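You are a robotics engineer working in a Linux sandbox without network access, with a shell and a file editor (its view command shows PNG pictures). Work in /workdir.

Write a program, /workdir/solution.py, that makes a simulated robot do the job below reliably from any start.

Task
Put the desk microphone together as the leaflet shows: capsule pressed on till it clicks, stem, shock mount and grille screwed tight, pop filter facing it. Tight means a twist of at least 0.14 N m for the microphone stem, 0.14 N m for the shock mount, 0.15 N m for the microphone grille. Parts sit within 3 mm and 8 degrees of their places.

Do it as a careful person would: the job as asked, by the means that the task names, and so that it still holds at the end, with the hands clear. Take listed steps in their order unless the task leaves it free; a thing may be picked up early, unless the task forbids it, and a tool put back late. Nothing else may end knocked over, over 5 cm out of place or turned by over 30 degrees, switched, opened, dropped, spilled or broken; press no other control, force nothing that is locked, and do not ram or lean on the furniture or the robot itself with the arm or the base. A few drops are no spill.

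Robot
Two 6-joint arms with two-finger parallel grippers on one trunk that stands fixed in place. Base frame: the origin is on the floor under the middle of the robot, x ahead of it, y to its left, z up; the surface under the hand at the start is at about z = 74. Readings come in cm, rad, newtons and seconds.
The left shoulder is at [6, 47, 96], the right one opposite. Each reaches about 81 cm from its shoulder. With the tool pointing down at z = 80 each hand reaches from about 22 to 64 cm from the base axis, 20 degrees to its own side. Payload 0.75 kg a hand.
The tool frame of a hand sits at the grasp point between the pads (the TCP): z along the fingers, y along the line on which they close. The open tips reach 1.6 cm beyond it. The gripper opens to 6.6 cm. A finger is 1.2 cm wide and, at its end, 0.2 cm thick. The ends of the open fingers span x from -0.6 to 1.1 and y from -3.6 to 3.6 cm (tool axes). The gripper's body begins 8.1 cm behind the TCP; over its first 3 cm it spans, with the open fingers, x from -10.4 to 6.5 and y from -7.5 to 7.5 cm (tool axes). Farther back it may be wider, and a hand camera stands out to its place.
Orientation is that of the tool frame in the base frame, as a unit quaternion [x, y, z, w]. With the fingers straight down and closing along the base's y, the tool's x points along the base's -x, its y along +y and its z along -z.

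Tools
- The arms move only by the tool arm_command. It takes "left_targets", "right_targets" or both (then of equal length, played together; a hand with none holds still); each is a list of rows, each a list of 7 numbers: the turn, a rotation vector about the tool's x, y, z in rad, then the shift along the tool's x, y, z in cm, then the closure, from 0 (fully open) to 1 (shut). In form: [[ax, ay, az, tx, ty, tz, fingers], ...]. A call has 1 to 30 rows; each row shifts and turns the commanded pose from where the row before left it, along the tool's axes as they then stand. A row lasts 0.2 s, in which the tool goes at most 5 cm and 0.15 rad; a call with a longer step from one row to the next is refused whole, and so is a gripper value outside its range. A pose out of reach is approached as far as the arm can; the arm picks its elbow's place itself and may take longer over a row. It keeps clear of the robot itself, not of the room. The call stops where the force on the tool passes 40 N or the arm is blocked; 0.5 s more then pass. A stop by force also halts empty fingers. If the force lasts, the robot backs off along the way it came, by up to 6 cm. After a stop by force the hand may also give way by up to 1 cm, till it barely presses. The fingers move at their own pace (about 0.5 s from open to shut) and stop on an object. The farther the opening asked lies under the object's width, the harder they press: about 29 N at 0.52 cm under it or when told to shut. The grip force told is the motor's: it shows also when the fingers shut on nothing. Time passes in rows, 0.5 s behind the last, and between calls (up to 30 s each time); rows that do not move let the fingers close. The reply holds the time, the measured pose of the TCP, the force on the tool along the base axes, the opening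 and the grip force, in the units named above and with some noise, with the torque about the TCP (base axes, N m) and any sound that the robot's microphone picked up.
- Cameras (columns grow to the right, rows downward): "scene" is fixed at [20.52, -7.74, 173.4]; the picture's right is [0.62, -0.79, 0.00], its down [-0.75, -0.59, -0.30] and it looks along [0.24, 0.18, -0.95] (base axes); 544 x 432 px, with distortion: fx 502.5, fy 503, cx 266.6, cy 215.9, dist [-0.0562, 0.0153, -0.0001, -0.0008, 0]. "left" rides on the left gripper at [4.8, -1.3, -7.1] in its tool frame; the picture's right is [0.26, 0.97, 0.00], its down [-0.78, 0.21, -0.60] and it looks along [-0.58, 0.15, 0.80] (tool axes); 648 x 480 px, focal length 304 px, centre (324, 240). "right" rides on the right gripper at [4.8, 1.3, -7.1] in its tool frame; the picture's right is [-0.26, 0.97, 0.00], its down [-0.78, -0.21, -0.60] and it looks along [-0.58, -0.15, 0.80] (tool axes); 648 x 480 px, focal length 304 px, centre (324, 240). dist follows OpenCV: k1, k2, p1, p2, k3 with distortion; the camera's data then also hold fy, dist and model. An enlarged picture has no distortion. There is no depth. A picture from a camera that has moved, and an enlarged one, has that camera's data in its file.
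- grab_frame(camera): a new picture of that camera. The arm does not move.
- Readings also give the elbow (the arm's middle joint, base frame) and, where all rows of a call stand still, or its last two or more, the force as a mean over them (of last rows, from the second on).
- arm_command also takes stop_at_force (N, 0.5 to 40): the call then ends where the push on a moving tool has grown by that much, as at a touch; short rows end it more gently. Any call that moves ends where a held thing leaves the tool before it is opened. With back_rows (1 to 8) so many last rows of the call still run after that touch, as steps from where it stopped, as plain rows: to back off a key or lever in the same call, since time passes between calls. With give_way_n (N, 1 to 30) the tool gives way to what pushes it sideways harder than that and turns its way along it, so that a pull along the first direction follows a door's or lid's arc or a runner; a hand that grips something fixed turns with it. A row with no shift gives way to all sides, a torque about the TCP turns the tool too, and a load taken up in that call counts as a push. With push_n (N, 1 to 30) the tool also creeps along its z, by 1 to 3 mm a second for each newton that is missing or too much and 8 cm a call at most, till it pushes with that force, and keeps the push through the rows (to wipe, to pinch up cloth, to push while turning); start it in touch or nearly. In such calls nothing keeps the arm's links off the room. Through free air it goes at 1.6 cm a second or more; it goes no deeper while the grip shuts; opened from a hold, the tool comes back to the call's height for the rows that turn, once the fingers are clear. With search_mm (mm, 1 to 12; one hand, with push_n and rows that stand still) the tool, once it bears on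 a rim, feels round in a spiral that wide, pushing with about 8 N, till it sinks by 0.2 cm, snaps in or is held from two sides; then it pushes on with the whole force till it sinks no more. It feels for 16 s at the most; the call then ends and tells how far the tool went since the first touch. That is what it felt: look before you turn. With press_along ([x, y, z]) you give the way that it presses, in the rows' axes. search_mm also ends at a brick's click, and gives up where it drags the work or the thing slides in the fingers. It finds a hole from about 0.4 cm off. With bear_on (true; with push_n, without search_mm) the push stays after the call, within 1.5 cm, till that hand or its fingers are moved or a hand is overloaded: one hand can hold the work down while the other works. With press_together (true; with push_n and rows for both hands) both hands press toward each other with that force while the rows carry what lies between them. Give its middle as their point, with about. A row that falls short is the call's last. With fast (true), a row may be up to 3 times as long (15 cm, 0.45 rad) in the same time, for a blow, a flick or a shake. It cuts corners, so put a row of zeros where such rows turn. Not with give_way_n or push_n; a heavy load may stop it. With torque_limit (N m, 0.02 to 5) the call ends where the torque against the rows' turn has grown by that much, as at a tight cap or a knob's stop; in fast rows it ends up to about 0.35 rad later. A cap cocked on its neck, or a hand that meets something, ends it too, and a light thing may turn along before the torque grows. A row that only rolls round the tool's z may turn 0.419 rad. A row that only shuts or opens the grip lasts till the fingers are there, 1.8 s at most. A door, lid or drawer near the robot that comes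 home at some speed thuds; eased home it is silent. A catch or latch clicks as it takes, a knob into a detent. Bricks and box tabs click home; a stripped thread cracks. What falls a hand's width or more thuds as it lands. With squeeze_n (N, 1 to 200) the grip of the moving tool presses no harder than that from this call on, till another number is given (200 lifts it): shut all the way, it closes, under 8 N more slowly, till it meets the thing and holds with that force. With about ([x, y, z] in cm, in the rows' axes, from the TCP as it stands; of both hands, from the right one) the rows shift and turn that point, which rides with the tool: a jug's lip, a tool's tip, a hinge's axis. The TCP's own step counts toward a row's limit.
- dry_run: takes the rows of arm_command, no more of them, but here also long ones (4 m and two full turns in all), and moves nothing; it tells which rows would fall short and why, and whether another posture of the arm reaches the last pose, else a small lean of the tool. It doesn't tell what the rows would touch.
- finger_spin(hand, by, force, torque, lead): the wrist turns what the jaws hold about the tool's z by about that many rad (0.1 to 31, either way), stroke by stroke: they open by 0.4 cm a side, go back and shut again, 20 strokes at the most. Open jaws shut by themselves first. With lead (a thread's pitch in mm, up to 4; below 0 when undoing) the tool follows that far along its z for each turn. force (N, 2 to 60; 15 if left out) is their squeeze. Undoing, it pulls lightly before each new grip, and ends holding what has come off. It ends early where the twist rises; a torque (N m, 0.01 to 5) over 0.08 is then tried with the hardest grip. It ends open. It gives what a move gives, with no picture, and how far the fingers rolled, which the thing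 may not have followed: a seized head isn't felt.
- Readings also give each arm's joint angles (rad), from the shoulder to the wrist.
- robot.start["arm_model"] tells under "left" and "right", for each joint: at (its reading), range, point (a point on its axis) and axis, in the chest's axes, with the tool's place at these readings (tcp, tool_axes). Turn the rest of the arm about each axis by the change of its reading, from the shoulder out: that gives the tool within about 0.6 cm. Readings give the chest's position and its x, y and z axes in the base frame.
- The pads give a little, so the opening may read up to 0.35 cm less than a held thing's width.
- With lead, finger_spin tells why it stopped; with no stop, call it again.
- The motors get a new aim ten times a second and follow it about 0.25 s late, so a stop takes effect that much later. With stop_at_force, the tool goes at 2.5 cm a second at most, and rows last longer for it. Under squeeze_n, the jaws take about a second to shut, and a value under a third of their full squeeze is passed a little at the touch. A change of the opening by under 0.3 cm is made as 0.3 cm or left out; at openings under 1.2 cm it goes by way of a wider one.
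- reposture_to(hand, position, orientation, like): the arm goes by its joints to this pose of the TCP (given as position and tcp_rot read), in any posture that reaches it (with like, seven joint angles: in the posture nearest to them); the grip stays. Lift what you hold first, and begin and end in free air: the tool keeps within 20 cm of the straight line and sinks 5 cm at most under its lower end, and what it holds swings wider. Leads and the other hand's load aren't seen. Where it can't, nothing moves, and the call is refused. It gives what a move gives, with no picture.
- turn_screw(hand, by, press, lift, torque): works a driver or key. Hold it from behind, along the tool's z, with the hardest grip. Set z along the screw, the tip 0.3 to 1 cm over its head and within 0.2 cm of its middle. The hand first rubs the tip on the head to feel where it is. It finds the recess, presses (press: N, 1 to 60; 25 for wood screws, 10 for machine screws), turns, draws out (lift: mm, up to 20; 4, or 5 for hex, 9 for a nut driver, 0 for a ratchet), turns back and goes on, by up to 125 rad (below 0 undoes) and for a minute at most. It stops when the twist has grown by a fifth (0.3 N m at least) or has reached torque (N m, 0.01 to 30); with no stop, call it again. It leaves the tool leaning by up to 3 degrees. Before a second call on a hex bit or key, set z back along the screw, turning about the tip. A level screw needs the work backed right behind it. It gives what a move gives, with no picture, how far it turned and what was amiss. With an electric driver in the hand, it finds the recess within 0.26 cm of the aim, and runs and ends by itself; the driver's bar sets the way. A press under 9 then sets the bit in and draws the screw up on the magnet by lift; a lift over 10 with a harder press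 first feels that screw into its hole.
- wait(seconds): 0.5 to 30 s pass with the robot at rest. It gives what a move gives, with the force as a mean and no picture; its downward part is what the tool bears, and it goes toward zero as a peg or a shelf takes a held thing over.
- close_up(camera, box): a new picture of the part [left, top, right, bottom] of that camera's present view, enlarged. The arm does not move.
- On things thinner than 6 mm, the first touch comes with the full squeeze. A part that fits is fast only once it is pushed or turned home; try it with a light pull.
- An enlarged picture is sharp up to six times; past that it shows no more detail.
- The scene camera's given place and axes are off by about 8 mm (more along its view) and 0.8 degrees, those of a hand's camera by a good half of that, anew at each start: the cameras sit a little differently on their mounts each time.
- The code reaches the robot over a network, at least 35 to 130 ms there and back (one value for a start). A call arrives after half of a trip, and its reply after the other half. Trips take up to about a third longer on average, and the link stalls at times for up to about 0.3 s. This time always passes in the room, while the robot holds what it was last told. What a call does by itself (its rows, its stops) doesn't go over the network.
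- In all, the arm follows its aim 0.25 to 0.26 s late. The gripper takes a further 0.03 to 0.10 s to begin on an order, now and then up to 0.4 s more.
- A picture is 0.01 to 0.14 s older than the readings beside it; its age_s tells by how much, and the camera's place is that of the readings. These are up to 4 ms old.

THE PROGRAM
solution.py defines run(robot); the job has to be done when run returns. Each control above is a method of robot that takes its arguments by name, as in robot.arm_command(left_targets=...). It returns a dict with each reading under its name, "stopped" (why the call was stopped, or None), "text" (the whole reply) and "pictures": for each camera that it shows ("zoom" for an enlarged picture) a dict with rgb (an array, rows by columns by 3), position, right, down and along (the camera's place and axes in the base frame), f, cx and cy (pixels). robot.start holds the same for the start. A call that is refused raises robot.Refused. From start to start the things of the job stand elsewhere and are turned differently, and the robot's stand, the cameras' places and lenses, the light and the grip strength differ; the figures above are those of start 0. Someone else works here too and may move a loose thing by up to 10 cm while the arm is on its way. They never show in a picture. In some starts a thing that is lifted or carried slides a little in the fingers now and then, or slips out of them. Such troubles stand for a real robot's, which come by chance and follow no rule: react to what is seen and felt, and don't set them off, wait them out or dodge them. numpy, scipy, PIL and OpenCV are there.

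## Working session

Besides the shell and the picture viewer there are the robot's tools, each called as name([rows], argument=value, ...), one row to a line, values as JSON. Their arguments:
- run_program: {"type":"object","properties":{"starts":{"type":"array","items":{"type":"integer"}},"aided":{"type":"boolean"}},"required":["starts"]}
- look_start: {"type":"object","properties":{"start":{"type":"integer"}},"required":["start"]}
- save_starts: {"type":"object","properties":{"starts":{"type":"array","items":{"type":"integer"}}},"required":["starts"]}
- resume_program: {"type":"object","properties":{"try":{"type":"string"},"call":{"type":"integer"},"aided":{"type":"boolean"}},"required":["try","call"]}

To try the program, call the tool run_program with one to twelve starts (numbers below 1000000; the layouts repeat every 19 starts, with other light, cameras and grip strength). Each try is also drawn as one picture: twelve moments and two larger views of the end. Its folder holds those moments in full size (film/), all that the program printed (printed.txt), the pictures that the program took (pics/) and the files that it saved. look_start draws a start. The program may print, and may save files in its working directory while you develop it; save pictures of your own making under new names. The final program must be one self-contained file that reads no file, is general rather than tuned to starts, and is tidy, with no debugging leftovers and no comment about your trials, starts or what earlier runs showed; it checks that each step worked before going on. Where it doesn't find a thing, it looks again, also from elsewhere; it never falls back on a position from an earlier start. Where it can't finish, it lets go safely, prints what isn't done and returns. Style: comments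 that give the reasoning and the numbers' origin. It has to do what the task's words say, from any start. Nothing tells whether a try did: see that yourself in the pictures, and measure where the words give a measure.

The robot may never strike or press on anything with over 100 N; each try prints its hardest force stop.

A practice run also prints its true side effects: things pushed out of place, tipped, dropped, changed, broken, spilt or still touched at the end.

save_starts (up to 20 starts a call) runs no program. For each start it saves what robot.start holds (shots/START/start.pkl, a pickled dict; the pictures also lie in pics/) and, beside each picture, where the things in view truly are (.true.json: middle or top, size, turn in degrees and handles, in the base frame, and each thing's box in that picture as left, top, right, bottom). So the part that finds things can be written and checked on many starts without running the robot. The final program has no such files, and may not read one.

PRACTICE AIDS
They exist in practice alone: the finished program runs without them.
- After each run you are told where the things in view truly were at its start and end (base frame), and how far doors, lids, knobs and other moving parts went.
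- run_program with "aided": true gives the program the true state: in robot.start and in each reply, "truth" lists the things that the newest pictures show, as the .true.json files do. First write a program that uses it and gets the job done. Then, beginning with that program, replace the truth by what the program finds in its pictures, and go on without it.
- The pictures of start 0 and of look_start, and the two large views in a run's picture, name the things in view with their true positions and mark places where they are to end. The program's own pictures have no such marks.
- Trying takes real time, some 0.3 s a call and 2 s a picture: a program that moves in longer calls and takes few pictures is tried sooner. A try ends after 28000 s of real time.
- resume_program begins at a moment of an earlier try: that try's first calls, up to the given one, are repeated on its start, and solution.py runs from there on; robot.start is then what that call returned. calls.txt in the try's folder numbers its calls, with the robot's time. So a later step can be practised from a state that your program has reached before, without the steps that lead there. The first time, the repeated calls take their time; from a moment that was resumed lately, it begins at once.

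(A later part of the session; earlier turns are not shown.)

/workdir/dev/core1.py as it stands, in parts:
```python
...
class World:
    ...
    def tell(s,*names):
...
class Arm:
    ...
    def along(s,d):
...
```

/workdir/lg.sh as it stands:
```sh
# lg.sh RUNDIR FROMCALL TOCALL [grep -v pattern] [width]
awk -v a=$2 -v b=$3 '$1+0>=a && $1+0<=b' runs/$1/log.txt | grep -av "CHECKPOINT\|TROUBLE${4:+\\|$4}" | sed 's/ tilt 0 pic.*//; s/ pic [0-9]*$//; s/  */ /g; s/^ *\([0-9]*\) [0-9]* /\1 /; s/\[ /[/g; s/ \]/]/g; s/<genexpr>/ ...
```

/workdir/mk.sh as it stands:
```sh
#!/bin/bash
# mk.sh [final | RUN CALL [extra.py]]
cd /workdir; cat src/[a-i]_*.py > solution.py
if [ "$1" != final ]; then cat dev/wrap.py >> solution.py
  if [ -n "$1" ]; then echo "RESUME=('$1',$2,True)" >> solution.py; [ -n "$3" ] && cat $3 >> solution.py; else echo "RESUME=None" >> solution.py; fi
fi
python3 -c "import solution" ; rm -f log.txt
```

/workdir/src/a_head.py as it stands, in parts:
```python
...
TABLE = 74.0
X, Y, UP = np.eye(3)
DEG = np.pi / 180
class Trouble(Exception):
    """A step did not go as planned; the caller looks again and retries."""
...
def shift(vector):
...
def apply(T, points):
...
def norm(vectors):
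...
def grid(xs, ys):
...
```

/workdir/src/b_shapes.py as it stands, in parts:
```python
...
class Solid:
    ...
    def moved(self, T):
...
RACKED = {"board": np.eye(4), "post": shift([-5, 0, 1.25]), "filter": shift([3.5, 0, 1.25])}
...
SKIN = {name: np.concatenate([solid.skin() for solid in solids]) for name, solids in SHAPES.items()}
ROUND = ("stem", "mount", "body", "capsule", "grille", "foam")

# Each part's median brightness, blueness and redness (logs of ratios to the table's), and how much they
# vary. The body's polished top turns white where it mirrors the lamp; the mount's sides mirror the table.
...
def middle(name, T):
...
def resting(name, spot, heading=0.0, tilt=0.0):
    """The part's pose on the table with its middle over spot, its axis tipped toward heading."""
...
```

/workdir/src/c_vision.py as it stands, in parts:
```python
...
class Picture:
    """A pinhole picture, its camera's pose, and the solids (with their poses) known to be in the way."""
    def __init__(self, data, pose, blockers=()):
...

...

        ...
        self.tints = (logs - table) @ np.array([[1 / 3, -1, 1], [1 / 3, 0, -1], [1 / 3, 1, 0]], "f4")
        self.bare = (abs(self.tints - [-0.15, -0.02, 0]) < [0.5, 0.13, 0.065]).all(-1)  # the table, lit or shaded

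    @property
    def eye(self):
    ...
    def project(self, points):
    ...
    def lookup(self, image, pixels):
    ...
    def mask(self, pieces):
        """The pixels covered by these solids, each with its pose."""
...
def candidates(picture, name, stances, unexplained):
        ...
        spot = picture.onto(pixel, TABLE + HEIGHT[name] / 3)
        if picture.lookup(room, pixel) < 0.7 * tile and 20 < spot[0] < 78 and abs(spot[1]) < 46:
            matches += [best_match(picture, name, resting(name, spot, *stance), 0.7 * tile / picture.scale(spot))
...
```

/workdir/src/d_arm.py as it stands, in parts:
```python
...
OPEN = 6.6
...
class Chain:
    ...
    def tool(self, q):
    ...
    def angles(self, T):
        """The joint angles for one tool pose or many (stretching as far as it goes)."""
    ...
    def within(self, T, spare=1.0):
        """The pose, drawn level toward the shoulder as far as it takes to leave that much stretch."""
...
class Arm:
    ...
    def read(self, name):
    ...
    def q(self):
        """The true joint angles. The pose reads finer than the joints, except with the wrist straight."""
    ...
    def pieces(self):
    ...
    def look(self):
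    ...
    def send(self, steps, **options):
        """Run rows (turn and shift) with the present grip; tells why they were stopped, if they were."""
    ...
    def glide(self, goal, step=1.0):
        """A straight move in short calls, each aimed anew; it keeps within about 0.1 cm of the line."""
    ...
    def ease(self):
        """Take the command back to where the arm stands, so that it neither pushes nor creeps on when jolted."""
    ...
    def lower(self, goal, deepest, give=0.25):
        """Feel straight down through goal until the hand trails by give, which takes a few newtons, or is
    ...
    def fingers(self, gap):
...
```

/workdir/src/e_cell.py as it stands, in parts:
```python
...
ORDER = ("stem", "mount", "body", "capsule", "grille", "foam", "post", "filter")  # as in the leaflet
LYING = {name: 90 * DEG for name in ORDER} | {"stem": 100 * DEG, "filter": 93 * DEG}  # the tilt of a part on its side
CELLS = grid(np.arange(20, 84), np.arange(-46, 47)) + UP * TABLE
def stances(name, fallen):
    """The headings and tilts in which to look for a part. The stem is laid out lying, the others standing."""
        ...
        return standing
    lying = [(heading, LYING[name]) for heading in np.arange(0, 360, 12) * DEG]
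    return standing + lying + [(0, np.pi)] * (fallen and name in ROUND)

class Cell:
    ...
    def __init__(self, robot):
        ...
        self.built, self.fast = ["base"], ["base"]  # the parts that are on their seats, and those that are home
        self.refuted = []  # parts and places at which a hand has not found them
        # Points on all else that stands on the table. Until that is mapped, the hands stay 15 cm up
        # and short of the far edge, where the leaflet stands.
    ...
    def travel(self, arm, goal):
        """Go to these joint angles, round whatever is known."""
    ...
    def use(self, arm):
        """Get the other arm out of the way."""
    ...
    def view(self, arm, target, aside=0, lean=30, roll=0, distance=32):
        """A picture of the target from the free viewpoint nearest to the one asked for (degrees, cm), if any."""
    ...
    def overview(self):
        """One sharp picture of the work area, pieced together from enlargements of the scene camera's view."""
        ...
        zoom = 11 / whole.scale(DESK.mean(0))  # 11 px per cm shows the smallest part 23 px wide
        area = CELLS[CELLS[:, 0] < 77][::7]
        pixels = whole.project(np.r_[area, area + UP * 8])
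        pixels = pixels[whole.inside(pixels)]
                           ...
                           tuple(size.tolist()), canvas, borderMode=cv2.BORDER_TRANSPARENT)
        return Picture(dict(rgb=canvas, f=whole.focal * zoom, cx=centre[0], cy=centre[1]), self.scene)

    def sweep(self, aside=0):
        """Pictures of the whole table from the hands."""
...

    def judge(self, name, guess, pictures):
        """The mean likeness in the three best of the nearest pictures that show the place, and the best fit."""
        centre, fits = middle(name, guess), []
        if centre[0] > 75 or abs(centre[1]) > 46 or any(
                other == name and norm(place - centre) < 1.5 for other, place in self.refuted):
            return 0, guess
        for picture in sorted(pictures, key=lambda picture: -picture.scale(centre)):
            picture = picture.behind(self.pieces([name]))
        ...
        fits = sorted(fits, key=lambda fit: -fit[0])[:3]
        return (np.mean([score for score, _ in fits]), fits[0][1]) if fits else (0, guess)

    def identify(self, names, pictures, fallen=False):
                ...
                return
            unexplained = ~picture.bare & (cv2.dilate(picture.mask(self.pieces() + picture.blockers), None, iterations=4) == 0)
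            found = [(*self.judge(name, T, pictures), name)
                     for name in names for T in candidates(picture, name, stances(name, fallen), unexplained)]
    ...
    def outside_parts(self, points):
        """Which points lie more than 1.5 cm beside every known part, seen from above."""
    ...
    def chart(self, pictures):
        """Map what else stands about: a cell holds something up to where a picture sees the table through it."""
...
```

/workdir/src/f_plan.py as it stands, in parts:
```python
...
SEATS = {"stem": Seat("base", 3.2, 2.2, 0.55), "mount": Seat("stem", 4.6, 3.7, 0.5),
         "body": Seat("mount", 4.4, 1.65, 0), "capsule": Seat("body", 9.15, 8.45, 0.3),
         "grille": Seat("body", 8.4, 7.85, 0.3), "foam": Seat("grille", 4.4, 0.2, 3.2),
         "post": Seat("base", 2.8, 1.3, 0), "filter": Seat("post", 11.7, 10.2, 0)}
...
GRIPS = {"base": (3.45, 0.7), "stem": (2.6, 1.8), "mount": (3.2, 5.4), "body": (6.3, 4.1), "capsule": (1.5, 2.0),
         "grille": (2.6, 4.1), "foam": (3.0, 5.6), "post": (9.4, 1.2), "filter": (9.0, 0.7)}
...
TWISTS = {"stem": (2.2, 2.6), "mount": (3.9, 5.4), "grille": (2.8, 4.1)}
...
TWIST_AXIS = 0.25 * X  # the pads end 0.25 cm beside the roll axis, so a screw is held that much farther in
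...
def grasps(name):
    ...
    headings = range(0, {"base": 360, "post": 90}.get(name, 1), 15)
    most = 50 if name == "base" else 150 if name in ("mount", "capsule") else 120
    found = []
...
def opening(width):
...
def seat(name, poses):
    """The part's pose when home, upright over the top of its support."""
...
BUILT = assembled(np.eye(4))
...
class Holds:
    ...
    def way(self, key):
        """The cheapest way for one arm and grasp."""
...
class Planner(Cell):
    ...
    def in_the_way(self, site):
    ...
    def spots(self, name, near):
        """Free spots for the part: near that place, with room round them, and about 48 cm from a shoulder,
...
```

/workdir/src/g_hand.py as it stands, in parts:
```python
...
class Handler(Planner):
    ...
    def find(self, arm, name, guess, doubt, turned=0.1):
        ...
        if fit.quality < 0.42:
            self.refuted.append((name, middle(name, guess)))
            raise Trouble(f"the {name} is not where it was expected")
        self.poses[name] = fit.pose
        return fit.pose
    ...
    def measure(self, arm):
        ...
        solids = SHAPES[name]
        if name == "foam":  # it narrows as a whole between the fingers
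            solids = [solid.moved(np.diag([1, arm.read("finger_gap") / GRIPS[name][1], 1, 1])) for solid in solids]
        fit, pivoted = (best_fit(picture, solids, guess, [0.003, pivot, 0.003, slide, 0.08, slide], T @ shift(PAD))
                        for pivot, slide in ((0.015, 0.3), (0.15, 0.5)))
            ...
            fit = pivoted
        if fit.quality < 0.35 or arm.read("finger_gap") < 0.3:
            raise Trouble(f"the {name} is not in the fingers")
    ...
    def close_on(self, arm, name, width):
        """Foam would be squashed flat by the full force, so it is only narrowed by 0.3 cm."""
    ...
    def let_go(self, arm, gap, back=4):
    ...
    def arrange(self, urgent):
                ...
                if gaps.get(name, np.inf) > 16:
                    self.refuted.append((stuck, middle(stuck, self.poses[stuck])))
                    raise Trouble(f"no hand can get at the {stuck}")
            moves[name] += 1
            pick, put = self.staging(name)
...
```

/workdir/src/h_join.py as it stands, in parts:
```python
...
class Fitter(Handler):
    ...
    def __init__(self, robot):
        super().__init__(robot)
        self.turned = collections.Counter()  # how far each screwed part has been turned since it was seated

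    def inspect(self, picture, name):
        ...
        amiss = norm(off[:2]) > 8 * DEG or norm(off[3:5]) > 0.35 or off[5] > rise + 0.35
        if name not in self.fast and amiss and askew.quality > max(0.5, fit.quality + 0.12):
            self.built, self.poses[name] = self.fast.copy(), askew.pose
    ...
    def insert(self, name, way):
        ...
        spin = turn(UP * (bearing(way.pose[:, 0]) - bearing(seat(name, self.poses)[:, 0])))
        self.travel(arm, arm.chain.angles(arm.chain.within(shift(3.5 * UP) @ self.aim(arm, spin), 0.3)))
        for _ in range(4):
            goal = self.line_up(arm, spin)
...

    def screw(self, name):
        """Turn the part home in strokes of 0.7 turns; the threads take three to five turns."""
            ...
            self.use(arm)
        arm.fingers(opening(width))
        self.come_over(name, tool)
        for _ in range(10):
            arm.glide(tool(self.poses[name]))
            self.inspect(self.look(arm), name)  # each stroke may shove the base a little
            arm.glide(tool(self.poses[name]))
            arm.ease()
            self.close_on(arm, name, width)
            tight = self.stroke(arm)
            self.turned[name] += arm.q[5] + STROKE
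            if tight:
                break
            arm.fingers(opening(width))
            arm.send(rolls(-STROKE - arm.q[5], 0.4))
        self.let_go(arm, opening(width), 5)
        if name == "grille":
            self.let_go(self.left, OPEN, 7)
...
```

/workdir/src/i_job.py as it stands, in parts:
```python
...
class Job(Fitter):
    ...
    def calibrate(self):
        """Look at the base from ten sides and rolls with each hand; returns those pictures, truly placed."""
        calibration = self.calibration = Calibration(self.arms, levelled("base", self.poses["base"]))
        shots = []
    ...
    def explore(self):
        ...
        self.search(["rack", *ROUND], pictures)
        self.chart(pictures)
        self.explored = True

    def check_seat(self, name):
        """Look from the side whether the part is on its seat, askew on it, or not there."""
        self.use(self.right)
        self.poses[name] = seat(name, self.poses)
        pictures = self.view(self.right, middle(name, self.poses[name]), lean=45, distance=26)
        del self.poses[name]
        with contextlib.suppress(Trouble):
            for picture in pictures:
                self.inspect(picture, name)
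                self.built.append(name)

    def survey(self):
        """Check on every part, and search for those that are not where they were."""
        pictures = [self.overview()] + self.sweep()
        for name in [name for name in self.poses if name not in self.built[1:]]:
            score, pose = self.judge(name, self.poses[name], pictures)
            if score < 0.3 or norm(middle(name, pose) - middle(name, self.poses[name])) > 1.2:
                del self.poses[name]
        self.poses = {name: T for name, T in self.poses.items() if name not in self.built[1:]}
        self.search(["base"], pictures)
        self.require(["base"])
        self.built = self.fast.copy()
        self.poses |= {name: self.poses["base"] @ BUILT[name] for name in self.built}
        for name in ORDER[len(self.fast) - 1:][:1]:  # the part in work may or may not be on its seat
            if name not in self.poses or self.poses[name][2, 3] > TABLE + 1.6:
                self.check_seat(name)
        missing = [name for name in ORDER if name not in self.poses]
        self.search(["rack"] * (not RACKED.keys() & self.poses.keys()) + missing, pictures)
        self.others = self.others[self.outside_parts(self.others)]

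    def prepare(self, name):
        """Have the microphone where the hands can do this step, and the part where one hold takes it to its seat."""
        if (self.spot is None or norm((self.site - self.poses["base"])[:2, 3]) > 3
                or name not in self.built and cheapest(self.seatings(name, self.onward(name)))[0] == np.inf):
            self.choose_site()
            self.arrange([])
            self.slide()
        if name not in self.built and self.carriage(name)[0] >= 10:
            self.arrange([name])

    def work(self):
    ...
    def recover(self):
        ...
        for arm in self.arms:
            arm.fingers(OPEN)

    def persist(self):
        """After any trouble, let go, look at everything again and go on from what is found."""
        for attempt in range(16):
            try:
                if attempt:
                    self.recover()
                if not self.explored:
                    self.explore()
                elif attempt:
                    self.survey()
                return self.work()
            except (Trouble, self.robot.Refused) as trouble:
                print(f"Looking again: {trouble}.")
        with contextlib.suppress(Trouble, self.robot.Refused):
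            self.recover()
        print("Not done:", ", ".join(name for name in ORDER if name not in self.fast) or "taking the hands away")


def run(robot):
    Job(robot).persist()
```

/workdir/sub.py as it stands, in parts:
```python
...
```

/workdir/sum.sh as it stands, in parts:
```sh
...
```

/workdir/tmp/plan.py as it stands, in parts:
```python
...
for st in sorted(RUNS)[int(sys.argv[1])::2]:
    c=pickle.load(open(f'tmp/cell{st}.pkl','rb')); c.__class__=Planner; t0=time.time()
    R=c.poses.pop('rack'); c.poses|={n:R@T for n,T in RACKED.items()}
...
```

```bash
cd /workdir; export OMP_NUM_THREADS=1 OPENBLAS_NUM_THREADS=1; sed -i 's/c.leg()/c.leg("base")/' tmp/plan.py; python3 tmp/plan.py 0 > tmp/o0.txt 2>&1 & python3 tmp/plan.py 1 > tmp/o1.txt 2>&1; wait; cat tmp/o0.txt tmp/o1.txt | cut -c1-260
python3 - <<'E'
from sub import sub
sub('''                sites.append((len(self.in_the_way(site)) + way / 15 + (max(0, 7 - spare) / 3) ** 2, site))''',
'''                risks = (max(0, 7 - spare) / 3) ** 2 + max(0, SAFE - spot[0]) / 3
                sites.append((len(self.in_the_way(site)) + way / 15 + risks, site))''',
'grid(np.arange(31, 50, 2), np.arange(-20, 7, 2))','grid(np.arange(31, 50, 2), np.arange(-24, 7, 2))',
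'''STROKE = 2.2''','''SAFE = 39  # from this x on, a part that falls is unlikely to roll over the table's edge, 20 cm away
STROKE = 2.2''',
'''        order = np.argsort(norm(spots - near) / 20 + reach / 6 + np.maximum(0, 5 - room) / 2)''',
'''        risks = np.maximum(0, 5 - room) / 2 + np.maximum(0, SAFE - spots[:, 0]) / 10
        order = np.argsort(norm(spots - near) / 20 + reach / 6 + risks)''')
E
echo; python3 tmp/plan.py 0 > tmp/o0.txt 2>&1 & python3 tmp/plan.py 1 > tmp/o1.txt 2>&1; wait; cat tmp/o0.txt tmp/o1.txt | cut -c1-260
```

```text
Traceback (most recent call last):
  File "/workdir/tmp/plan.py", line 12, in <module>
    c.choose_site(); o+=f" W{apply(c.site,STUD)[:2]} {time.time()-t0:.0f}s"
    ~~~~~~~~~~~~~^^
  File "f_plan", line 211, in choose_site
AttributeError: 'Planner' object has no attribute 'fast'
Traceback (most recent call last):
  File "/workdir/tmp/plan.py", line 12, in <module>
    c.choose_site(); o+=f" W{apply(c.site,STUD)[:2]} {time.time()-t0:.0f}s"
    ~~~~~~~~~~~~~^^
  File "f_plan", line 211, in choose_site
AttributeError: 'Planner' object has no attribute 'fast'

Traceback (most recent call last):
  File "/workdir/tmp/plan.py", line 12, in <module>
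    c.choose_site(); o+=f" W{apply(c.site,STUD)[:2]} {time.time()-t0:.0f}s"
    ~~~~~~~~~~~~~^^
  File "f_plan", line 213, in choose_site
AttributeError: 'Planner' object has no attribute 'fast'
Traceback (most recent call last):
  File "/workdir/tmp/plan.py", line 12, in <module>
    c.choose_site(); o+=f" W{apply(c.site,STUD)[:2]} {time.time()-t0:.0f}s"
    ~~~~~~~~~~~~~^^
  File "f_plan", line 213, in choose_site
AttributeError: 'Planner' object has no attribute 'fast'
```

```bash
cd /workdir; export OMP_NUM_THREADS=1 OPENBLAS_NUM_THREADS=1; sed -i "s/c.__class__=Planner;/c.__class__=Planner; c.fast=['base']; c.built=['base']; c.spot=None; c.refuted=[];/" tmp/plan.py; python3 tmp/plan.py 0 > tmp/o0.txt 2>&1 & python3 tmp/plan.py 1 > tmp/o1.txt 2>&1; wait; cat tmp/o0.txt tmp/o1.txt | cut -c1-260
```

```text
0 B[61. 11.] W[35. -2.] 1s foam:r10/0.1>r10/0.0 stem:r-20/9.3>r-20/4.2L stem:r-40/6.4>r60/7.3 | base:l30/2.3:31 hold0.8 15s
2 B[57. -1.] W[37. -8.] 5s foam:r0/0.0>r0/0.0 body:l10/0.1>l10/0.0 stem:l10/2.3>l10/2.1L stem:r50/7.2>r-50/6.5 | base:r30/1.7:20 caps:l30/3.6>l30/2.2 hold0.7 18s
4 B[56. -5.] W[41. -8.] 1s foam:r0/0.0>r0/0.0 stem:r-39/11.5>r60/8.8 | base:r30/1.0:17 hold0.7 5s
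6 B[59.  8.] W[31. -0.] 1s stem:r50/7.1>r-50/6.4 | base:l30/0.8:28 hold0.8 4s
8 B[60.  5.] W[33. -2.] 2s stem:l50/8.3>l-50/7.0 | base:l30/1.7:27 body:r40/3.8>r40/1.6 hold0.8 4s
10 B[52. 10.] W[37. -4.] 4s gril:r20/0.3>r20/0.7 caps:l0/1.7>l0/1.7 stem:l0/1.8>l0/2.2L stem:l50/7.1>l-50/7.3 | base:l20/0.2:22 hold0.8 28s
12 B[52. -1.] W[39. -8.] 3s foam:r0/0.0>r0/0.0 stem:l50/7.1>l-50/6.5 | base:l30/0.8:16 caps:l30/2.9>l30/2.3 hold0.7 6s
1 B[43. -3.] W[ 37. -14.] 6s foam:r0/0.0>r0/0.0 stem:l0/2.4>l0/1.7L stem:l-40/6.2>l60/7.2 | base:r10/0.1:12 caps:r30/2.8>r30/2.3 hold0.7 19s
3 B[52. -1.] W[ 37. -16.] 8s foam:r0/0.0>r0/0.0 gril:r0/0.0>r0/0.0 stem:r0/1.7>r0/2.1L stem:r50/7.0>r-50/6.5 | base:r20/0.9:20 hold0.8 29s
5 B[58.  2.] W[33. -8.] 3s moun:r0/0.0>r0/0.0 foam:r0/0.0>r0/0.0 gril:l10/0.1>l10/0.1 caps:l10/2.0>l10/2.0 stem:l-10/8.2>l-10/4.3L stem:l50/7.1>l-50/6.3 | base:l40/1.6:26 caps:l20/2.5>l20/2.4 hold0.7 28s
7 B[53. -9.] W[39. -8.] 2s stem:l0/4.7>l0/2.8L stem:l50/7.0>l-50/6.2 | base:r20/0.4:16 gril:r20/4.0>r20/0.7 hold0.7 17s
9 B[57.  0.] W[ 39. -10.] 5s body:r0/0.0>r0/0.0 stem:r50/7.6>r-50/6.8 | base:l30/2.3:20 caps:l30/2.9>l30/3.2 hold0.7 7s
11 B[ 54. -10.] W[ 39. -18.] 8s foam:r0/0.0>r0/0.0 gril:r0/0.0>r0/0.0 stem:l10/2.1>l10/2.3L stem:l50/7.0>l-50/6.5 | base:r10/0.5:16 hold0.9 21s
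18 B[51. -6.] W[ 41. -10.] 4s moun:r0/0.0>r0/0.0 stem:l-1/10.8>l0/4.5L stem:l-40/6.2>l60/7.4 | base:r20/0.4:13 hold0.7 17s
```

```bash
cd /workdir; python3 - <<'E'
from sub import sub
# ---- foam
sub('''            solids = [solid.moved(np.diag([1, arm.read("finger_gap") / GRIPS[name][1], 1, 1])) for solid in solids]''',
'''            solids = [solid.moved(np.diag([1, 0.955, 1, 1])) for solid in solids]''',
'''        if fit.quality < 0.35 or arm.read("finger_gap") < 0.3:''',
'''        if fit.quality < (0.5 if name == "foam" else 0.35) or arm.read("finger_gap") < 0.3:''',
'''        if name == "foam":
            arm.lower(goal, depth + 0.5, 0.35)
''','''        if name == "foam":  # narrowed, it jams at the foot of the dome; set free between the fingers, it slides on
            arm.lower(goal, 1.1, 0.35)
            arm.fingers(way.grasp.width + 0.3)
''',
# ---- screwing
'''        arm.fingers(opening(width))
        self.come_over(name, tool)
        for _ in range(10):
            arm.glide(tool(self.poses[name]))
            self.inspect(self.look(arm), name)  # each stroke may shove the base a little
            arm.glide(tool(self.poses[name]))
            arm.ease()
            self.close_on(arm, name, width)
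            tight = self.stroke(arm)
            self.turned[name] += arm.q[5] + STROKE
            if tight:
                break
            arm.fingers(opening(width))
            arm.send(rolls(-STROKE - arm.q[5], 0.4))
        self.let_go(arm, opening(width), 5)
''','''        arm.fingers(OPEN)
        self.come_over(name, tool)
        for _ in range(12):
            arm.glide(shift(2.2 * UP) @ tool(self.poses[name]))
            self.inspect(self.look(arm), name)  # each stroke may shove the base a little
            arm.glide(tool(self.poses[name]), 0.8)
            arm.ease()
            self.close_on(arm, name, width)
            arm.lower(arm.pose, 0.6)  # a light push, or the hand may creep up and lift the part off its thread
            tight = self.stroke(arm)
            self.turned[name] += arm.q[5] + STROKE
            if tight and self.turned[name] < 1.5 * 2 * np.pi:  # so early, the thread is crossed: begin anew
                self.unscrew(arm, name)
                tight = False
            if tight:
                break
            arm.ease()
            arm.fingers(OPEN)
            arm.glide(shift(2.2 * UP) @ arm.pose, 1.2)  # clear of the part, which a rubbing finger would undo
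            arm.send(rolls(-STROKE - arm.q[5], 0.4))
        self.let_go(arm, OPEN, 5)
''',
'''    def screw(self, name):''','''    def unscrew(self, arm, name):
        """Undo all that was turned and a little more, so that the part drops into the start of its thread."""
        left = self.turned.pop(name) + 0.5
        while True:
            angle = min(left, arm.q[5] + STROKE + 0.5)
            arm.send(rolls(-angle, 0.1), about=TWIST_AXIS.tolist())
            left -= angle
            if left <= 0:
                return
            arm.fingers(OPEN)
            arm.send(rolls(STROKE - arm.q[5], 0.4), about=TWIST_AXIS.tolist())
            self.close_on(arm, name, TWISTS[name][1])

    def screw(self, name):''',
# ---- seats
'''        self.turned = collections.Counter()  # how far each screwed part has been turned since it was seated
''','''        self.carried = set()  # the parts that have been over their seats
        self.turned = collections.Counter()  # how far each screwed part has been turned since it was seated
''',
'''        if name not in self.fast and amiss and askew.quality > max(0.5, fit.quality + 0.12):''',
'''        if (name not in self.fast and amiss and askew.quality > max(0.55, fit.quality + 0.12)
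                and not self.is_refuted(name, askew.pose)):''',
'''        self.travel(arm, arm.chain.angles(arm.chain.within(shift(3.5 * UP) @ self.aim(arm, spin), 0.3)))
''','''        self.carried.add(name)
        self.travel(arm, arm.chain.angles(arm.chain.within(shift(3.5 * UP) @ self.aim(arm, spin), 0.3)))
''',
'''    def judge(self, name, guess, pictures):''','''    def refute(self, name, reason):
        self.refuted.append((name, self.poses[name]))
        raise Trouble(reason)

    def is_refuted(self, name, T):
        return any(other == name and norm(middle(name, P) - middle(name, T)) < 1.5 and P[:3, 2] @ T[:3, 2] > 0.9
                   for other, P in self.refuted)

    def judge(self, name, guess, pictures):''',
'''        if centre[0] > 75 or abs(centre[1]) > 46 or any(
                other == name and norm(place - centre) < 1.5 for other, place in self.refuted):
            return 0, guess
''','''        if centre[0] > 75 or abs(centre[1]) > 46 or self.is_refuted(name, guess):
            return 0, guess
''',
'''        return (np.mean([score for score, _ in fits]), fits[0][1]) if fits else (0, guess)
''','''        if not fits:
            return 0, guess
        # A part that has been moved can't be where the scene camera has seen something else all along.
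        stale = pictures[0].lookup(pictures[0].scenery, pictures[0].project(apply(fits[0][1], SKIN[name]))).mean()
        return np.mean([score for score, _ in fits]) * (1 - 0.4 * stale), fits[0][1]
''',
'''            unexplained = ~picture.bare & (cv2.dilate(picture.mask(self.pieces() + picture.blockers), None, iterations=4) == 0)
''','''            known = cv2.dilate(picture.mask(self.pieces(["base"]) + picture.blockers), None, iterations=4) > 0
            unexplained = ~(picture.bare | picture.scenery | known)
'''.replace('["base"]',''),
'''# the table, lit or shaded
''','''# the table, lit or shaded
        self.scenery = np.zeros_like(self.bare)  # what is known to show none of the parts
''',
'''        return Picture(dict(rgb=canvas, f=whole.focal * zoom, cx=centre[0], cy=centre[1]), self.scene)
''','''        picture = Picture(dict(rgb=canvas, f=whole.focal * zoom, cx=centre[0], cy=centre[1]), self.scene)
        if self.at_first:
            earlier, parts = self.at_first
            changed = abs(cv2.blur(picture.tints - earlier.tints, (5, 5)) / [0.25, 0.1, 0.06]).max(-1) > 1
            picture.scenery = cv2.dilate(changed | parts, None, iterations=3) == 0
        return picture
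''',
'''        area = CELLS[CELLS[:, 0] < 77][::7]
''','''        area = CELLS[CELLS[:, 0] < 80][::7] - 4 * X
''',
'20 < spot[0] < 78','16 < spot[0] < 78',
'''        self.refuted = []  # parts and places at which a hand has not found them
''','''        self.refuted = []  # parts and poses at which a hand has not found them
        self.at_first = None  # the scene camera's picture before anything was touched, and the parts' pixels in it
''',
'''            self.refuted.append((name, middle(name, guess)))
            raise Trouble(f"the {name} is not where it was expected")
''','''            self.refute(name, f"the {name} is not where it was expected")
''',
'''                    self.refuted.append((stuck, middle(stuck, self.poses[stuck])))
                    raise Trouble(f"no hand can get at the {stuck}")
''','''                    self.refute(stuck, f"no hand can get at the {stuck}")
''',
'''        self.chart(pictures)
''','''        self.chart(pictures)
        self.at_first = scene, scene.mask(self.pieces())
''',
'''    lying = [(heading, LYING[name]) for heading in np.arange(0, 360, 12) * DEG]
''','''    tilts = [LYING[name]] + [54 * DEG] * (name == "mount")  # the mount also rests on the edges of its foot and cup
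    lying = list(itertools.product(np.arange(0, 360, 12) * DEG, tilts))
''',
'''    return standing + lying + [(0, np.pi)] * (fallen and name in ROUND)''','''    return standing + lying + [(0, np.pi)] * (name in CUPS)''',
'''ROUND = ("stem", "mount", "body", "capsule", "grille", "foam")
''','''ROUND = ("stem", "mount", "body", "capsule", "grille", "foam")
CUPS = ("mount", "capsule", "grille", "foam")  # these can also stand on their heads
''',
'''150 if name in ("mount", "capsule") else 120''','''150 if name in CUPS else 120''',
)
s=open('src/i_job.py').read()
a=s.index('    def check_seat'); b=s.index('    def prepare')
s=s[:a]+'''    def check_seat(self, name):
        """Look from the side whether the part is on its seat, askew on it, or not there."""
        for arm, aside in ((self.right, -25), (self.left, 0), (self.right, 25)):
            self.use(arm)
            home = self.poses[name] = seat(name, self.poses)
            pictures = self.view(arm, middle(name, home), aside, 45, distance=26)
            del self.poses[name]
            with contextlib.suppress(Trouble):
                for picture in pictures:
                    self.inspect(picture, name)
                    self.built.append(name)
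            if name in self.poses:
                return

    def check_stance(self, name):
        """From above, a part on its head looks like one that stands; views from two sides tell."""
        place = middle(name, self.poses[name])
        arm = min(self.arms, key=lambda arm: abs(norm((place - arm.chain.shoulder)[:2]) - 55))
        self.use(arm)
        pictures = [picture for aside in (-25, 25) for picture in self.view(arm, place, aside, 50, distance=26)]
        score, pose = max((self.judge(name, resting(name, place, *stance), pictures) for stance in stances(name, True)),
                          key=lambda one: one[0])
        if score > 0.35:
            self.poses[name] = pose

    def survey(self):
        """Check on every part, and search for those that are not where they were."""
        pictures = [self.overview()] + self.sweep()
        for name in [name for name in self.poses if name not in self.built[1:]]:
            score, pose = self.judge(name, self.poses[name], pictures)
            if score < 0.3 or norm(middle(name, pose) - middle(name, self.poses[name])) > 1.2:
                del self.poses[name]
        self.poses = {name: T for name, T in self.poses.items() if name not in self.built[1:]}
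        self.search(["base"], pictures)
        self.require(["base"])
        while self.fast[-1] in ("body", "foam", "post", "filter"):  # these only rest on their seats
            self.fast.pop()
        self.built = self.fast.copy()
        self.poses |= {name: self.poses["base"] @ BUILT[name] for name in self.built}
        for name in ORDER[len(self.fast) - 1:]:
            on_table = name in self.poses and self.poses[name][2, 3] < TABLE + 1.6
            if name in self.carried and SEATS[name].support in self.built and not on_table:
                self.check_seat(name)
        missing = [name for name in ORDER if name not in self.poses]
        self.search(["rack"] * (not RACKED.keys() & self.poses.keys()) + missing, pictures)
        self.others = self.others[self.outside_parts(self.others)]
        for name in missing:
            if name in self.poses and not self.racked(name):
                self.check_stance(name)

'''+s[b:]
open('src/i_job.py','w').write(s)
E
grep -n "def outline" -A3 src/c_vision.py | head
```

```text
105:    def outline(self, solids, T, spacing):
106-        """The visible edge points of a shape at pose T, their pixels and the edges' normals in the picture."""
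107-        points, directions = outline(solids, apply(inverse(T), self.eye), spacing)
108-        points = apply(T, points)
```

```bash
cd /workdir; python3 - <<'E'
from sub import sub
sub('''        self.fast.append(name)
        for arm in self.arms:
            arm.clicked = False
''','''        self.fast.append(name)
''','''        self.carried.add(name)
''','''        self.carried.add(name)
        self.left.clicked = self.right.clicked = False
''')
E
./mk.sh; for d in runs/046* runs/057*; do echo $d $(stat -c '%y' $d/solution.py | cut -c12-19) $(ls -t --full-time $d | sed -n 2p | cut -d' ' -f5- | grep -o '[0-9][0-9]:[0-9][0-9]:[0-9][0-9]'); done; free -m
```

```text
runs/046_start1 14:32:29 14:34:27
runs/046_start10 14:32:08 14:33:57
runs/046_start11 14:32:50 14:34:46
runs/046_start12 14:32:27 14:34:16
runs/046_start18 14:32:06 14:34:09
runs/046_start2 14:32:25 14:34:11
runs/046_start3 14:32:53 14:34:37
runs/046_start4 14:32:07 14:33:47
runs/046_start5 14:32:47 14:34:36
runs/046_start6 14:32:50 14:34:40
runs/046_start7 14:32:28 14:34:21
runs/046_start9 14:32:07 14:33:45
runs/057_start0 17:57:11 18:16:19
runs/057_start1 17:57:10 18:29:10
runs/057_start2 17:57:10 18:16:11
runs/057_start3 17:57:11 18:38:11
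               total        used        free      shared  buff/cache   available
Mem:            3984         390        3277          13         552        3594
Swap:              0           0           0
```

run_program(starts=[4,5,7,8,9,10], aided=true)

```text
start 4: the program ran to its end; ended at 1585 s after 1112 calls; force stops 0; side effects: none; picture: runs/058_start4/film.png
truly, at the start (base frame, cm): microphone base middle [55.4, -5.2, 75.6], turned -95.0 degrees; microphone body middle [46.5, 9.6, 78.6], turned 46.0 degrees; foam windshield middle [41.4, -7.9, 76.8], turned 164.0 degrees; pop filter post middle [56.7, -17.4, 81.0], turned -91.0 degrees; pop filter middle [56.5, -25.9, 80.2], turned -91.0 degrees; microphone stem middle [40.7, -25.1, 75.2], turned -80.0 degrees; shock mount middle [60.2, 8.2, 76.2], turned 172.0 degrees; microphone capsule middle [50.1, -25.6, 74.9], turned 136.0 degrees; microphone grille middle [32.6, 4.1, 76.2], turned -2.0 degrees; red sign letter middle [42.5, 26.0, 77.6], turned -98.0 degrees; peg board middle [56.6, -22.4, 75.2], turned -91.0 degrees; pink sign letter middle [43.0, 35.5, 77.6], turned -75.0 degrees; green sign letter middle [63.5, 30.0, 77.6], turned 105.0 degrees; purple sign letter middle [42.5, 45.0, 77.6], turned -102.0 degrees
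truly, at the end (base frame, cm): microphone base middle [39.0, -6.4, 75.6], turned -116.0 degrees; microphone body middle [40.4, -7.1, 86.1], turned 7.0 degrees; foam windshield middle [40.4, -7.1, 92.4], turned 129.0 degrees; pop filter post middle [34.5, -4.3, 81.1], turned -115.0 degrees; pop filter middle [34.5, -4.3, 90.5], turned -116.0 degrees; microphone stem middle [40.5, -7.2, 78.5], turned 108.0 degrees; shock mount middle [40.5, -7.2, 82.1], turned 147.0 degrees; microphone grille middle [40.4, -7.1, 91.6], turned -26.0 degrees; purple sign letter middle [42.5, 45.0, 77.6], turned -102.0 degrees; orange sign letter middle [43.0, 54.5, 77.6], turned 80.0 degrees; pink sign letter middle [43.0, 35.5, 77.6], turned -75.0 degrees; blue sign letter middle [42.5, 64.0, 77.6], turned -80.0 degrees; red sign letter middle [42.5, 26.0, 77.6], turned -98.0 degrees; sign rail middle [53.0, 45.0, 75.5], turned -90.0 degrees; wooden grip middle [48.0, -66.0, 77.7], turned -90.0 degrees; grey sign letter middle [63.0, 40.0, 77.6], turned -85.0 degrees

start 5: the program ran to its end; ended at 2093 s after 1556 calls; force stops 0; side effects: none; picture: runs/058_start5/film.png
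truly, at the start (base frame, cm): microphone base middle [57.2, 2.5, 75.6], turned 179.0 degrees; microphone body middle [46.3, 17.9, 78.6], turned -167.0 degrees; foam windshield middle [30.7, -17.6, 76.8], turned -76.0 degrees; pop filter post middle [52.4, -12.8, 81.0], turned -68.0 degrees; pop filter middle [55.5, -20.7, 80.2], turned -68.0 degrees; microphone stem middle [63.2, 21.4, 75.2], turned -177.0 degrees; shock mount middle [28.3, -6.6, 76.2], turned 103.0 degrees; microphone capsule middle [46.7, 7.8, 74.9], turned -121.0 degrees; microphone grille middle [39.9, 2.7, 76.2], turned 67.0 degrees; red sign letter middle [42.5, 26.0, 77.6], turned -98.0 degrees; peg board middle [54.2, -17.4, 75.2], turned -68.0 degrees; pink sign letter middle [43.0, 35.5, 77.6], turned -75.0 degrees; microphone leaflet middle [75.7, -11.3, 87.3], turned -89.0 degrees; green sign letter middle [63.5, 30.0, 77.6], turned 105.0 degrees; purple sign letter middle [42.5, 45.0, 77.6], turned -102.0 degrees
truly, at the end (base frame, cm): microphone base middle [34.5, -11.2, 75.6], turned 150.0 degrees; microphone body middle [46.3, 17.9, 78.6], turned -167.0 degrees; foam windshield middle [52.9, -34.5, 76.8], turned -110.0 degrees; pop filter post middle [52.4, -12.8, 81.0], turned -68.0 degrees; pop filter middle [55.5, -20.7, 80.2], turned -68.0 degrees; microphone stem middle [33.7, -12.6, 78.5], turned 158.0 degrees; shock mount middle [43.9, -25.6, 76.2], turned 74.0 degrees; microphone capsule middle [28.7, 4.1, 74.9], turned -121.0 degrees; microphone grille middle [34.8, 10.0, 76.2], turned 67.0 degrees; purple sign letter middle [42.5, 45.0, 77.6], turned -102.0 degrees; orange sign letter middle [43.0, 54.5, 77.6], turned 80.0 degrees; pink sign letter middle [43.0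, 35.5, 77.6], turned -75.0 degrees; blue sign letter middle [42.5, 64.0, 77.6], turned -80.0 degrees; red sign letter middle [42.5, 26.0, 77.6], turned -98.0 degrees; sign rail middle [53.0, 45.0, 75.5], turned -90.0 degrees; wooden grip middle [48.0, -66.0, 77.7], turned -90.0 degrees
Looking again: the base is not where it was expected.
Looking again: the fingers have missed the stem.
Looking again: the stem is not on its seat.
Looking again: the stem is not on its seat.
Looking again: the stem is not on its seat.
Looking again: the stem is not on its seat.
Looking again: the stem is not on its seat.
Looking again: the stem is not on its seat.
Looking again: the stem is not on its seat.
Looking again: the stem is not on its seat.
Looking again: the stem is not on its seat.
Looking again: the stem is not on its seat.
Looking again: the stem is not on its seat.
Looking again: the stem is not on its seat.
Looking again: the stem is not on its seat.
Looking again: the stem is not on its seat.
Not done: mount, body, capsule, grille, foam, post, filter

start 7: the program ran to its end; ended at 1504 s after 1009 calls; force stops 0; side effects: none; picture: runs/058_start7/film.png
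truly, at the start (base frame, cm): microphone base middle [52.6, -8.2, 75.6], turned -82.0 degrees; microphone body middle [57.4, 11.8, 78.6], turned -39.0 degrees; foam windshield middle [39.6, -20.7, 76.8], turned 145.0 degrees; pop filter post middle [55.5, -22.4, 81.0], turned -88.0 degrees; pop filter middle [55.7, -30.9, 80.2], turned -88.0 degrees; microphone stem middle [50.4, 11.0, 75.2], turned -110.0 degrees; shock mount middle [38.9, 6.9, 76.2], turned -66.0 degrees; microphone capsule middle [45.9, -33.3, 74.9], turned 72.0 degrees; microphone grille middle [65.7, -25.5, 76.2], turned 90.0 degrees; red sign letter middle [42.5, 21.0, 77.6], turned -98.0 degrees; peg board middle [55.6, -27.4, 75.2], turned -88.0 degrees; pink sign letter middle [43.0, 30.5, 77.6], turned -75.0 degrees
truly, at the end (base frame, cm): microphone base middle [36.5, -7.5, 75.6], turned -89.0 degrees; microphone body middle [38.2, -7.5, 86.1], turned -85.0 degrees; foam windshield middle [38.2, -7.4, 92.4], turned 145.0 degrees; pop filter post middle [31.6, -7.6, 81.1], turned -88.0 degrees; pop filter middle [31.6, -7.6, 90.5], turned -88.0 degrees; shock mount middle [38.2, -7.4, 82.1], turned -93.0 degrees; microphone capsule middle [38.2, -7.5, 90.9], turned 118.0 degrees; microphone grille middle [38.2, -7.5, 91.6], turned 89.0 degrees; orange sign letter middle [43.0, 49.5, 77.6], turned 80.0 degrees; purple sign letter middle [42.5, 40.0, 77.6], turned -102.0 degrees; blue sign letter middle [42.5, 59.0, 77.6], turned -80.0 degrees; pink sign letter middle [43.0, 30.5, 77.6], turned -75.0 degrees; wooden grip middle [48.0, -71.0, 77.7], turned -90.0 degrees; sign rail middle [53.0, 40.0, 75.5], turned -90.0 degrees; red sign letter middle [42.5, 21.0, 77.6], turned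 -98.0 degrees

start 8: the program ran to its end; ended at 1422 s after 902 calls; force stops 0; side effects: none; picture: runs/058_start8/film.png
truly, at the start (base frame, cm): microphone base middle [59.7, 5.0, 75.6], turned 93.0 degrees; microphone body middle [65.4, -10.7, 78.6], turned 140.0 degrees; foam windshield middle [36.9, 10.3, 76.8], turned 161.0 degrees; pop filter post middle [55.0, -9.5, 81.0], turned -102.0 degrees; pop filter middle [53.2, -17.9, 80.2], turned -102.0 degrees; microphone stem middle [30.6, 22.2, 75.2], turned -166.0 degrees; shock mount middle [38.8, 21.4, 76.2], turned -73.0 degrees; microphone capsule middle [48.0, 20.4, 74.9], turned 83.0 degrees; microphone grille middle [59.9, 20.8, 76.2], turned -119.0 degrees; wooden grip middle [48.0, -56.0, 77.7], turned -90.0 degrees; red sign letter middle [42.5, 36.0, 77.6], turned -98.0 degrees; pink sign letter middle [43.0, 45.5, 77.6], turned -75.0 degrees
truly, at the end (base frame, cm): microphone base middle [59.7, 5.0, 75.6], turned 93.0 degrees; microphone body middle [65.4, -10.7, 78.6], turned 140.0 degrees; foam windshield middle [36.9, 10.3, 76.8], turned 161.0 degrees; pop filter post middle [55.0, -9.5, 81.0], turned -102.0 degrees; pop filter middle [53.2, -17.9, 80.2], turned -102.0 degrees; microphone stem middle [30.7, 22.5, 75.1], turned 122.0 degrees; shock mount middle [34.5, 27.7, 76.2], turned -71.0 degrees; microphone capsule middle [48.0, 20.4, 74.9], turned 83.0 degrees; microphone grille middle [59.9, 20.8, 76.2], turned -119.0 degrees; wooden grip middle [48.0, -56.0, 77.7], turned -90.0 degrees; red sign letter middle [42.5, 36.0, 77.6], turned -98.0 degrees; sign rail middle [53.0, 55.0, 75.5], turned -90.0 degrees
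Looking again: the fingers have missed the stem.
Looking again: the fingers have missed the stem.
Looking again: the fingers have missed the stem.
Looking again: the fingers have missed the stem.
Looking again: the fingers have missed the stem.
Looking again: the fingers have missed the stem.
Looking again: the fingers have missed the stem.
Looking again: the fingers have missed the stem.
Looking again: the fingers have missed the stem.
Looking again: the fingers have missed the stem.
Looking again: the fingers have missed the stem.
Looking again: the fingers have missed the stem.
Looking again: the fingers have missed the stem.
Looking again: the fingers have missed the stem.
Looking again: the fingers have missed the stem.
Looking again: the fingers have missed the stem.
Not done: stem, mount, body, capsule, grille, foam, post, filter

start 9: the program ran to its end; ended at 1550 s after 1086 calls; force stops 0; side effects: none; picture: runs/058_start9/film.png
truly, at the start (base frame, cm): microphone base middle [56.7, 0.5, 75.6], turned 91.0 degrees; microphone body middle [41.5, -16.4, 78.6], turned -21.0 degrees; foam windshield middle [41.2, 7.2, 76.8], turned 149.0 degrees; pop filter post middle [51.3, -18.2, 81.0], turned -51.0 degrees; pop filter middle [56.7, -24.8, 80.2], turned -51.0 degrees; microphone stem middle [43.0, -1.2, 75.2], turned -86.0 degrees; shock mount middle [50.2, 11.1, 76.2], turned 6.0 degrees; microphone capsule middle [57.1, 10.7, 74.9], turned 41.0 degrees; microphone grille middle [37.8, -26.4, 76.2], turned -125.0 degrees; red sign letter middle [42.5, 26.0, 77.6], turned -98.0 degrees; peg board middle [54.5, -22.1, 75.2], turned -51.0 degrees; pink sign letter middle [43.0, 35.5, 77.6], turned -75.0 degrees
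truly, at the end (base frame, cm): microphone base middle [40.3, -9.6, 75.6], turned 92.0 degrees; foam windshield middle [38.6, -9.5, 92.4], turned 151.0 degrees; pop filter post middle [45.3, -9.4, 81.1], turned 92.0 degrees; pop filter middle [45.3, -9.4, 90.5], turned 91.0 degrees; shock mount middle [38.6, -9.6, 82.1], turned 9.0 degrees; purple sign letter middle [42.5, 45.0, 77.6], turned -102.0 degrees; orange sign letter middle [43.0, 54.5, 77.6], turned 80.0 degrees; pink sign letter middle [43.0, 35.5, 77.6], turned -75.0 degrees; blue sign letter middle [42.5, 64.0, 77.6], turned -80.0 degrees; red sign letter middle [42.5, 26.0, 77.6], turned -98.0 degrees; sign rail middle [53.0, 45.0, 75.5], turned -90.0 degrees
Looking again: the microphone is not where it was.

start 10: the program ran to its end; ended at 1698 s after 1188 calls; force stops 0; side effects: none; picture: runs/058_start10/film.png
truly, at the start (base frame, cm): microphone base middle [52.1, 10.2, 75.6], turned -90.0 degrees; microphone body middle [37.2, 28.1, 78.6], turned -22.0 degrees; foam windshield middle [47.3, -10.2, 76.8], turned 128.0 degrees; pop filter post middle [57.2, -6.4, 81.0], turned -80.0 degrees; pop filter middle [58.7, -14.7, 80.2], turned -80.0 degrees; microphone stem middle [47.3, 26.3, 75.2], turned -63.0 degrees; shock mount middle [37.4, 19.3, 76.2], turned 102.0 degrees; microphone capsule middle [40.9, 9.3, 74.9], turned 27.0 degrees; microphone grille middle [40.2, 3.5, 76.2], turned 155.0 degrees; red sign letter middle [42.5, 36.0, 77.6], turned -98.0 degrees; pink sign letter middle [43.0, 45.5, 77.6], turned -75.0 degrees; peg board middle [58.1, -11.3, 75.2], turned -80.0 degrees
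truly, at the end (base frame, cm): microphone base middle [35.5, -2.1, 75.6], turned -105.0 degrees; microphone body middle [37.1, -2.5, 86.1], turned -96.0 degrees; foam windshield middle [37.0, -2.5, 92.4], turned 119.0 degrees; pop filter middle [30.8, -0.8, 90.5], turned -104.0 degrees; shock mount middle [37.1, -2.5, 82.1], turned 12.0 degrees; microphone grille middle [37.1, -2.5, 91.6], turned 127.0 degrees; pink sign letter middle [43.0, 45.5, 77.6], turned -75.0 degrees; purple sign letter middle [42.5, 55.0, 77.6], turned -102.0 degrees; red sign letter middle [42.5, 36.0, 77.6], turned -98.0 degrees; wooden grip middle [48.0, -56.0, 77.7], turned -90.0 degrees; orange sign letter middle [43.0, 64.5, 77.6], turned 80.0 degrees; sign rail middle [53.0, 55.0, 75.5], turned -90.0 degrees; grey sign letter middle [63.0, 50.0, 77.6], turned -85.0 degrees
Looking again: the grille is not where it was expected.
```

```bash
cd /workdir; sed -n '5p;15p;30p' tmp/mon.txt; grep -a END runs/058*/log.txt | cut -c1-30,90-; sh lg.sh 058_start8 80 175 "inspL\|measL" | cut -c1-200; sh sum.sh 058_start5 8
```

```text
18:52:31 Mem: 3984 1648 1988 13 583 2336 1.68 0.97 0.67 3/156 8308 25
18:57:31 Mem: 3984 3074 194 13 959 910 1.57 1.66 1.09 2/159 8403 25
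19:05:02 Mem: 3984 3067 328 13 834 917 1.15 1.31 1.15 2/159 8541 25
runs/058_start10/log.txt:1188 lle', 'foam', 'post', 'filter'] cpu 260 real 1755 mem 494
runs/058_start4/log.txt:1112  le', 'foam', 'post', 'filter'] cpu 234 real 1597 mem 531
runs/058_start5/log.txt:1556  
runs/058_start7/log.txt:1009  le', 'foam', 'post', 'filter'] cpu 239 real 1421 mem 510
runs/058_start8/log.txt: 902  
runs/058_start9/log.txt:1086  le', 'foam', 'post', 'filter'] cpu 241 real 1575 mem 498
83 poses base[60. 5.]:[0.66 -0.27 0.] foam[38. 10.]:[0.69 -0.25 -0.05] grille[61. 21.]:[0.61 -0.15 0.08] stem[34. 22.]L:[0.73 -0.28 0.04] capsule[49. 20.]:[0.67 -0.17 0.] mount[39. 21.]:[0.61 -0.25 -0
83 site [35. -2. 74.]
83 GRIP stem l lean50 c8.3 at[33.5 22.4 75.6] q[-1.2 0.6 2.3 1.4 0.9 -2.8]
88 find stem q0.64 d [0. -0. 1.5] [-0.29 0.11 -0.11] err [0.45 -0.22 -0.07] tilt 100
92 find stem q0.65 d [-0. 0.1 -0.] [0.02 0.03 -0.04] err [0.46 -0.19 -0.11] tilt 100
97 !! trouble: the fingers have missed the stem
97 let go left None None F [-2.9, 0.9, 7.2]
130 poses base[60. 5.]:[0.66 -0.27 0.] foam[38. 10.]:[0.69 -0.25 -0.05] grille[61. 21.]:[0.61 -0.15 0.08] stem[33. 23.]L:[0.46 -0.59 -0.01] capsule[49. 20.]:[0.67 -0.17 0.] mount[39. 21.]:[0.61 -0.25 
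130 site [35. -2. 74.]
130 GRIP stem l lean50 c8.7 at[33.3 22.6 75.5] q[-1.3 0.6 2.3 1.4 0.9 -2.8]
135 find stem q0.67 d [-0. 0.1 0.6] [-0.03 0.44 -0.04] err [0.44 -0.17 -0.04] tilt 97
139 find stem q0.63 d [-0.1 0.3 1.2] [0.21 0.14 -0.13] err [0.66 -0.08 -0.16] tilt 97
144 !! trouble: the fingers have missed the stem
144 let go left None None F [-3.6, 0.2, 11.2]
== runs/058_start5
 293   466 !! trouble: the base is not where it was expected
 531   810 !! trouble: the fingers have missed the stem
 645   973 !! trouble: the stem is not on its seat
 714  1059 !! trouble: the stem is not on its seat
 783  1144 !! trouble: the stem is not on its seat
 851  1227 !! trouble: the stem is not on its seat
 920  1311 !! trouble: the stem is not on its seat
 988  1395 !! trouble: the stem is not on its seat
```

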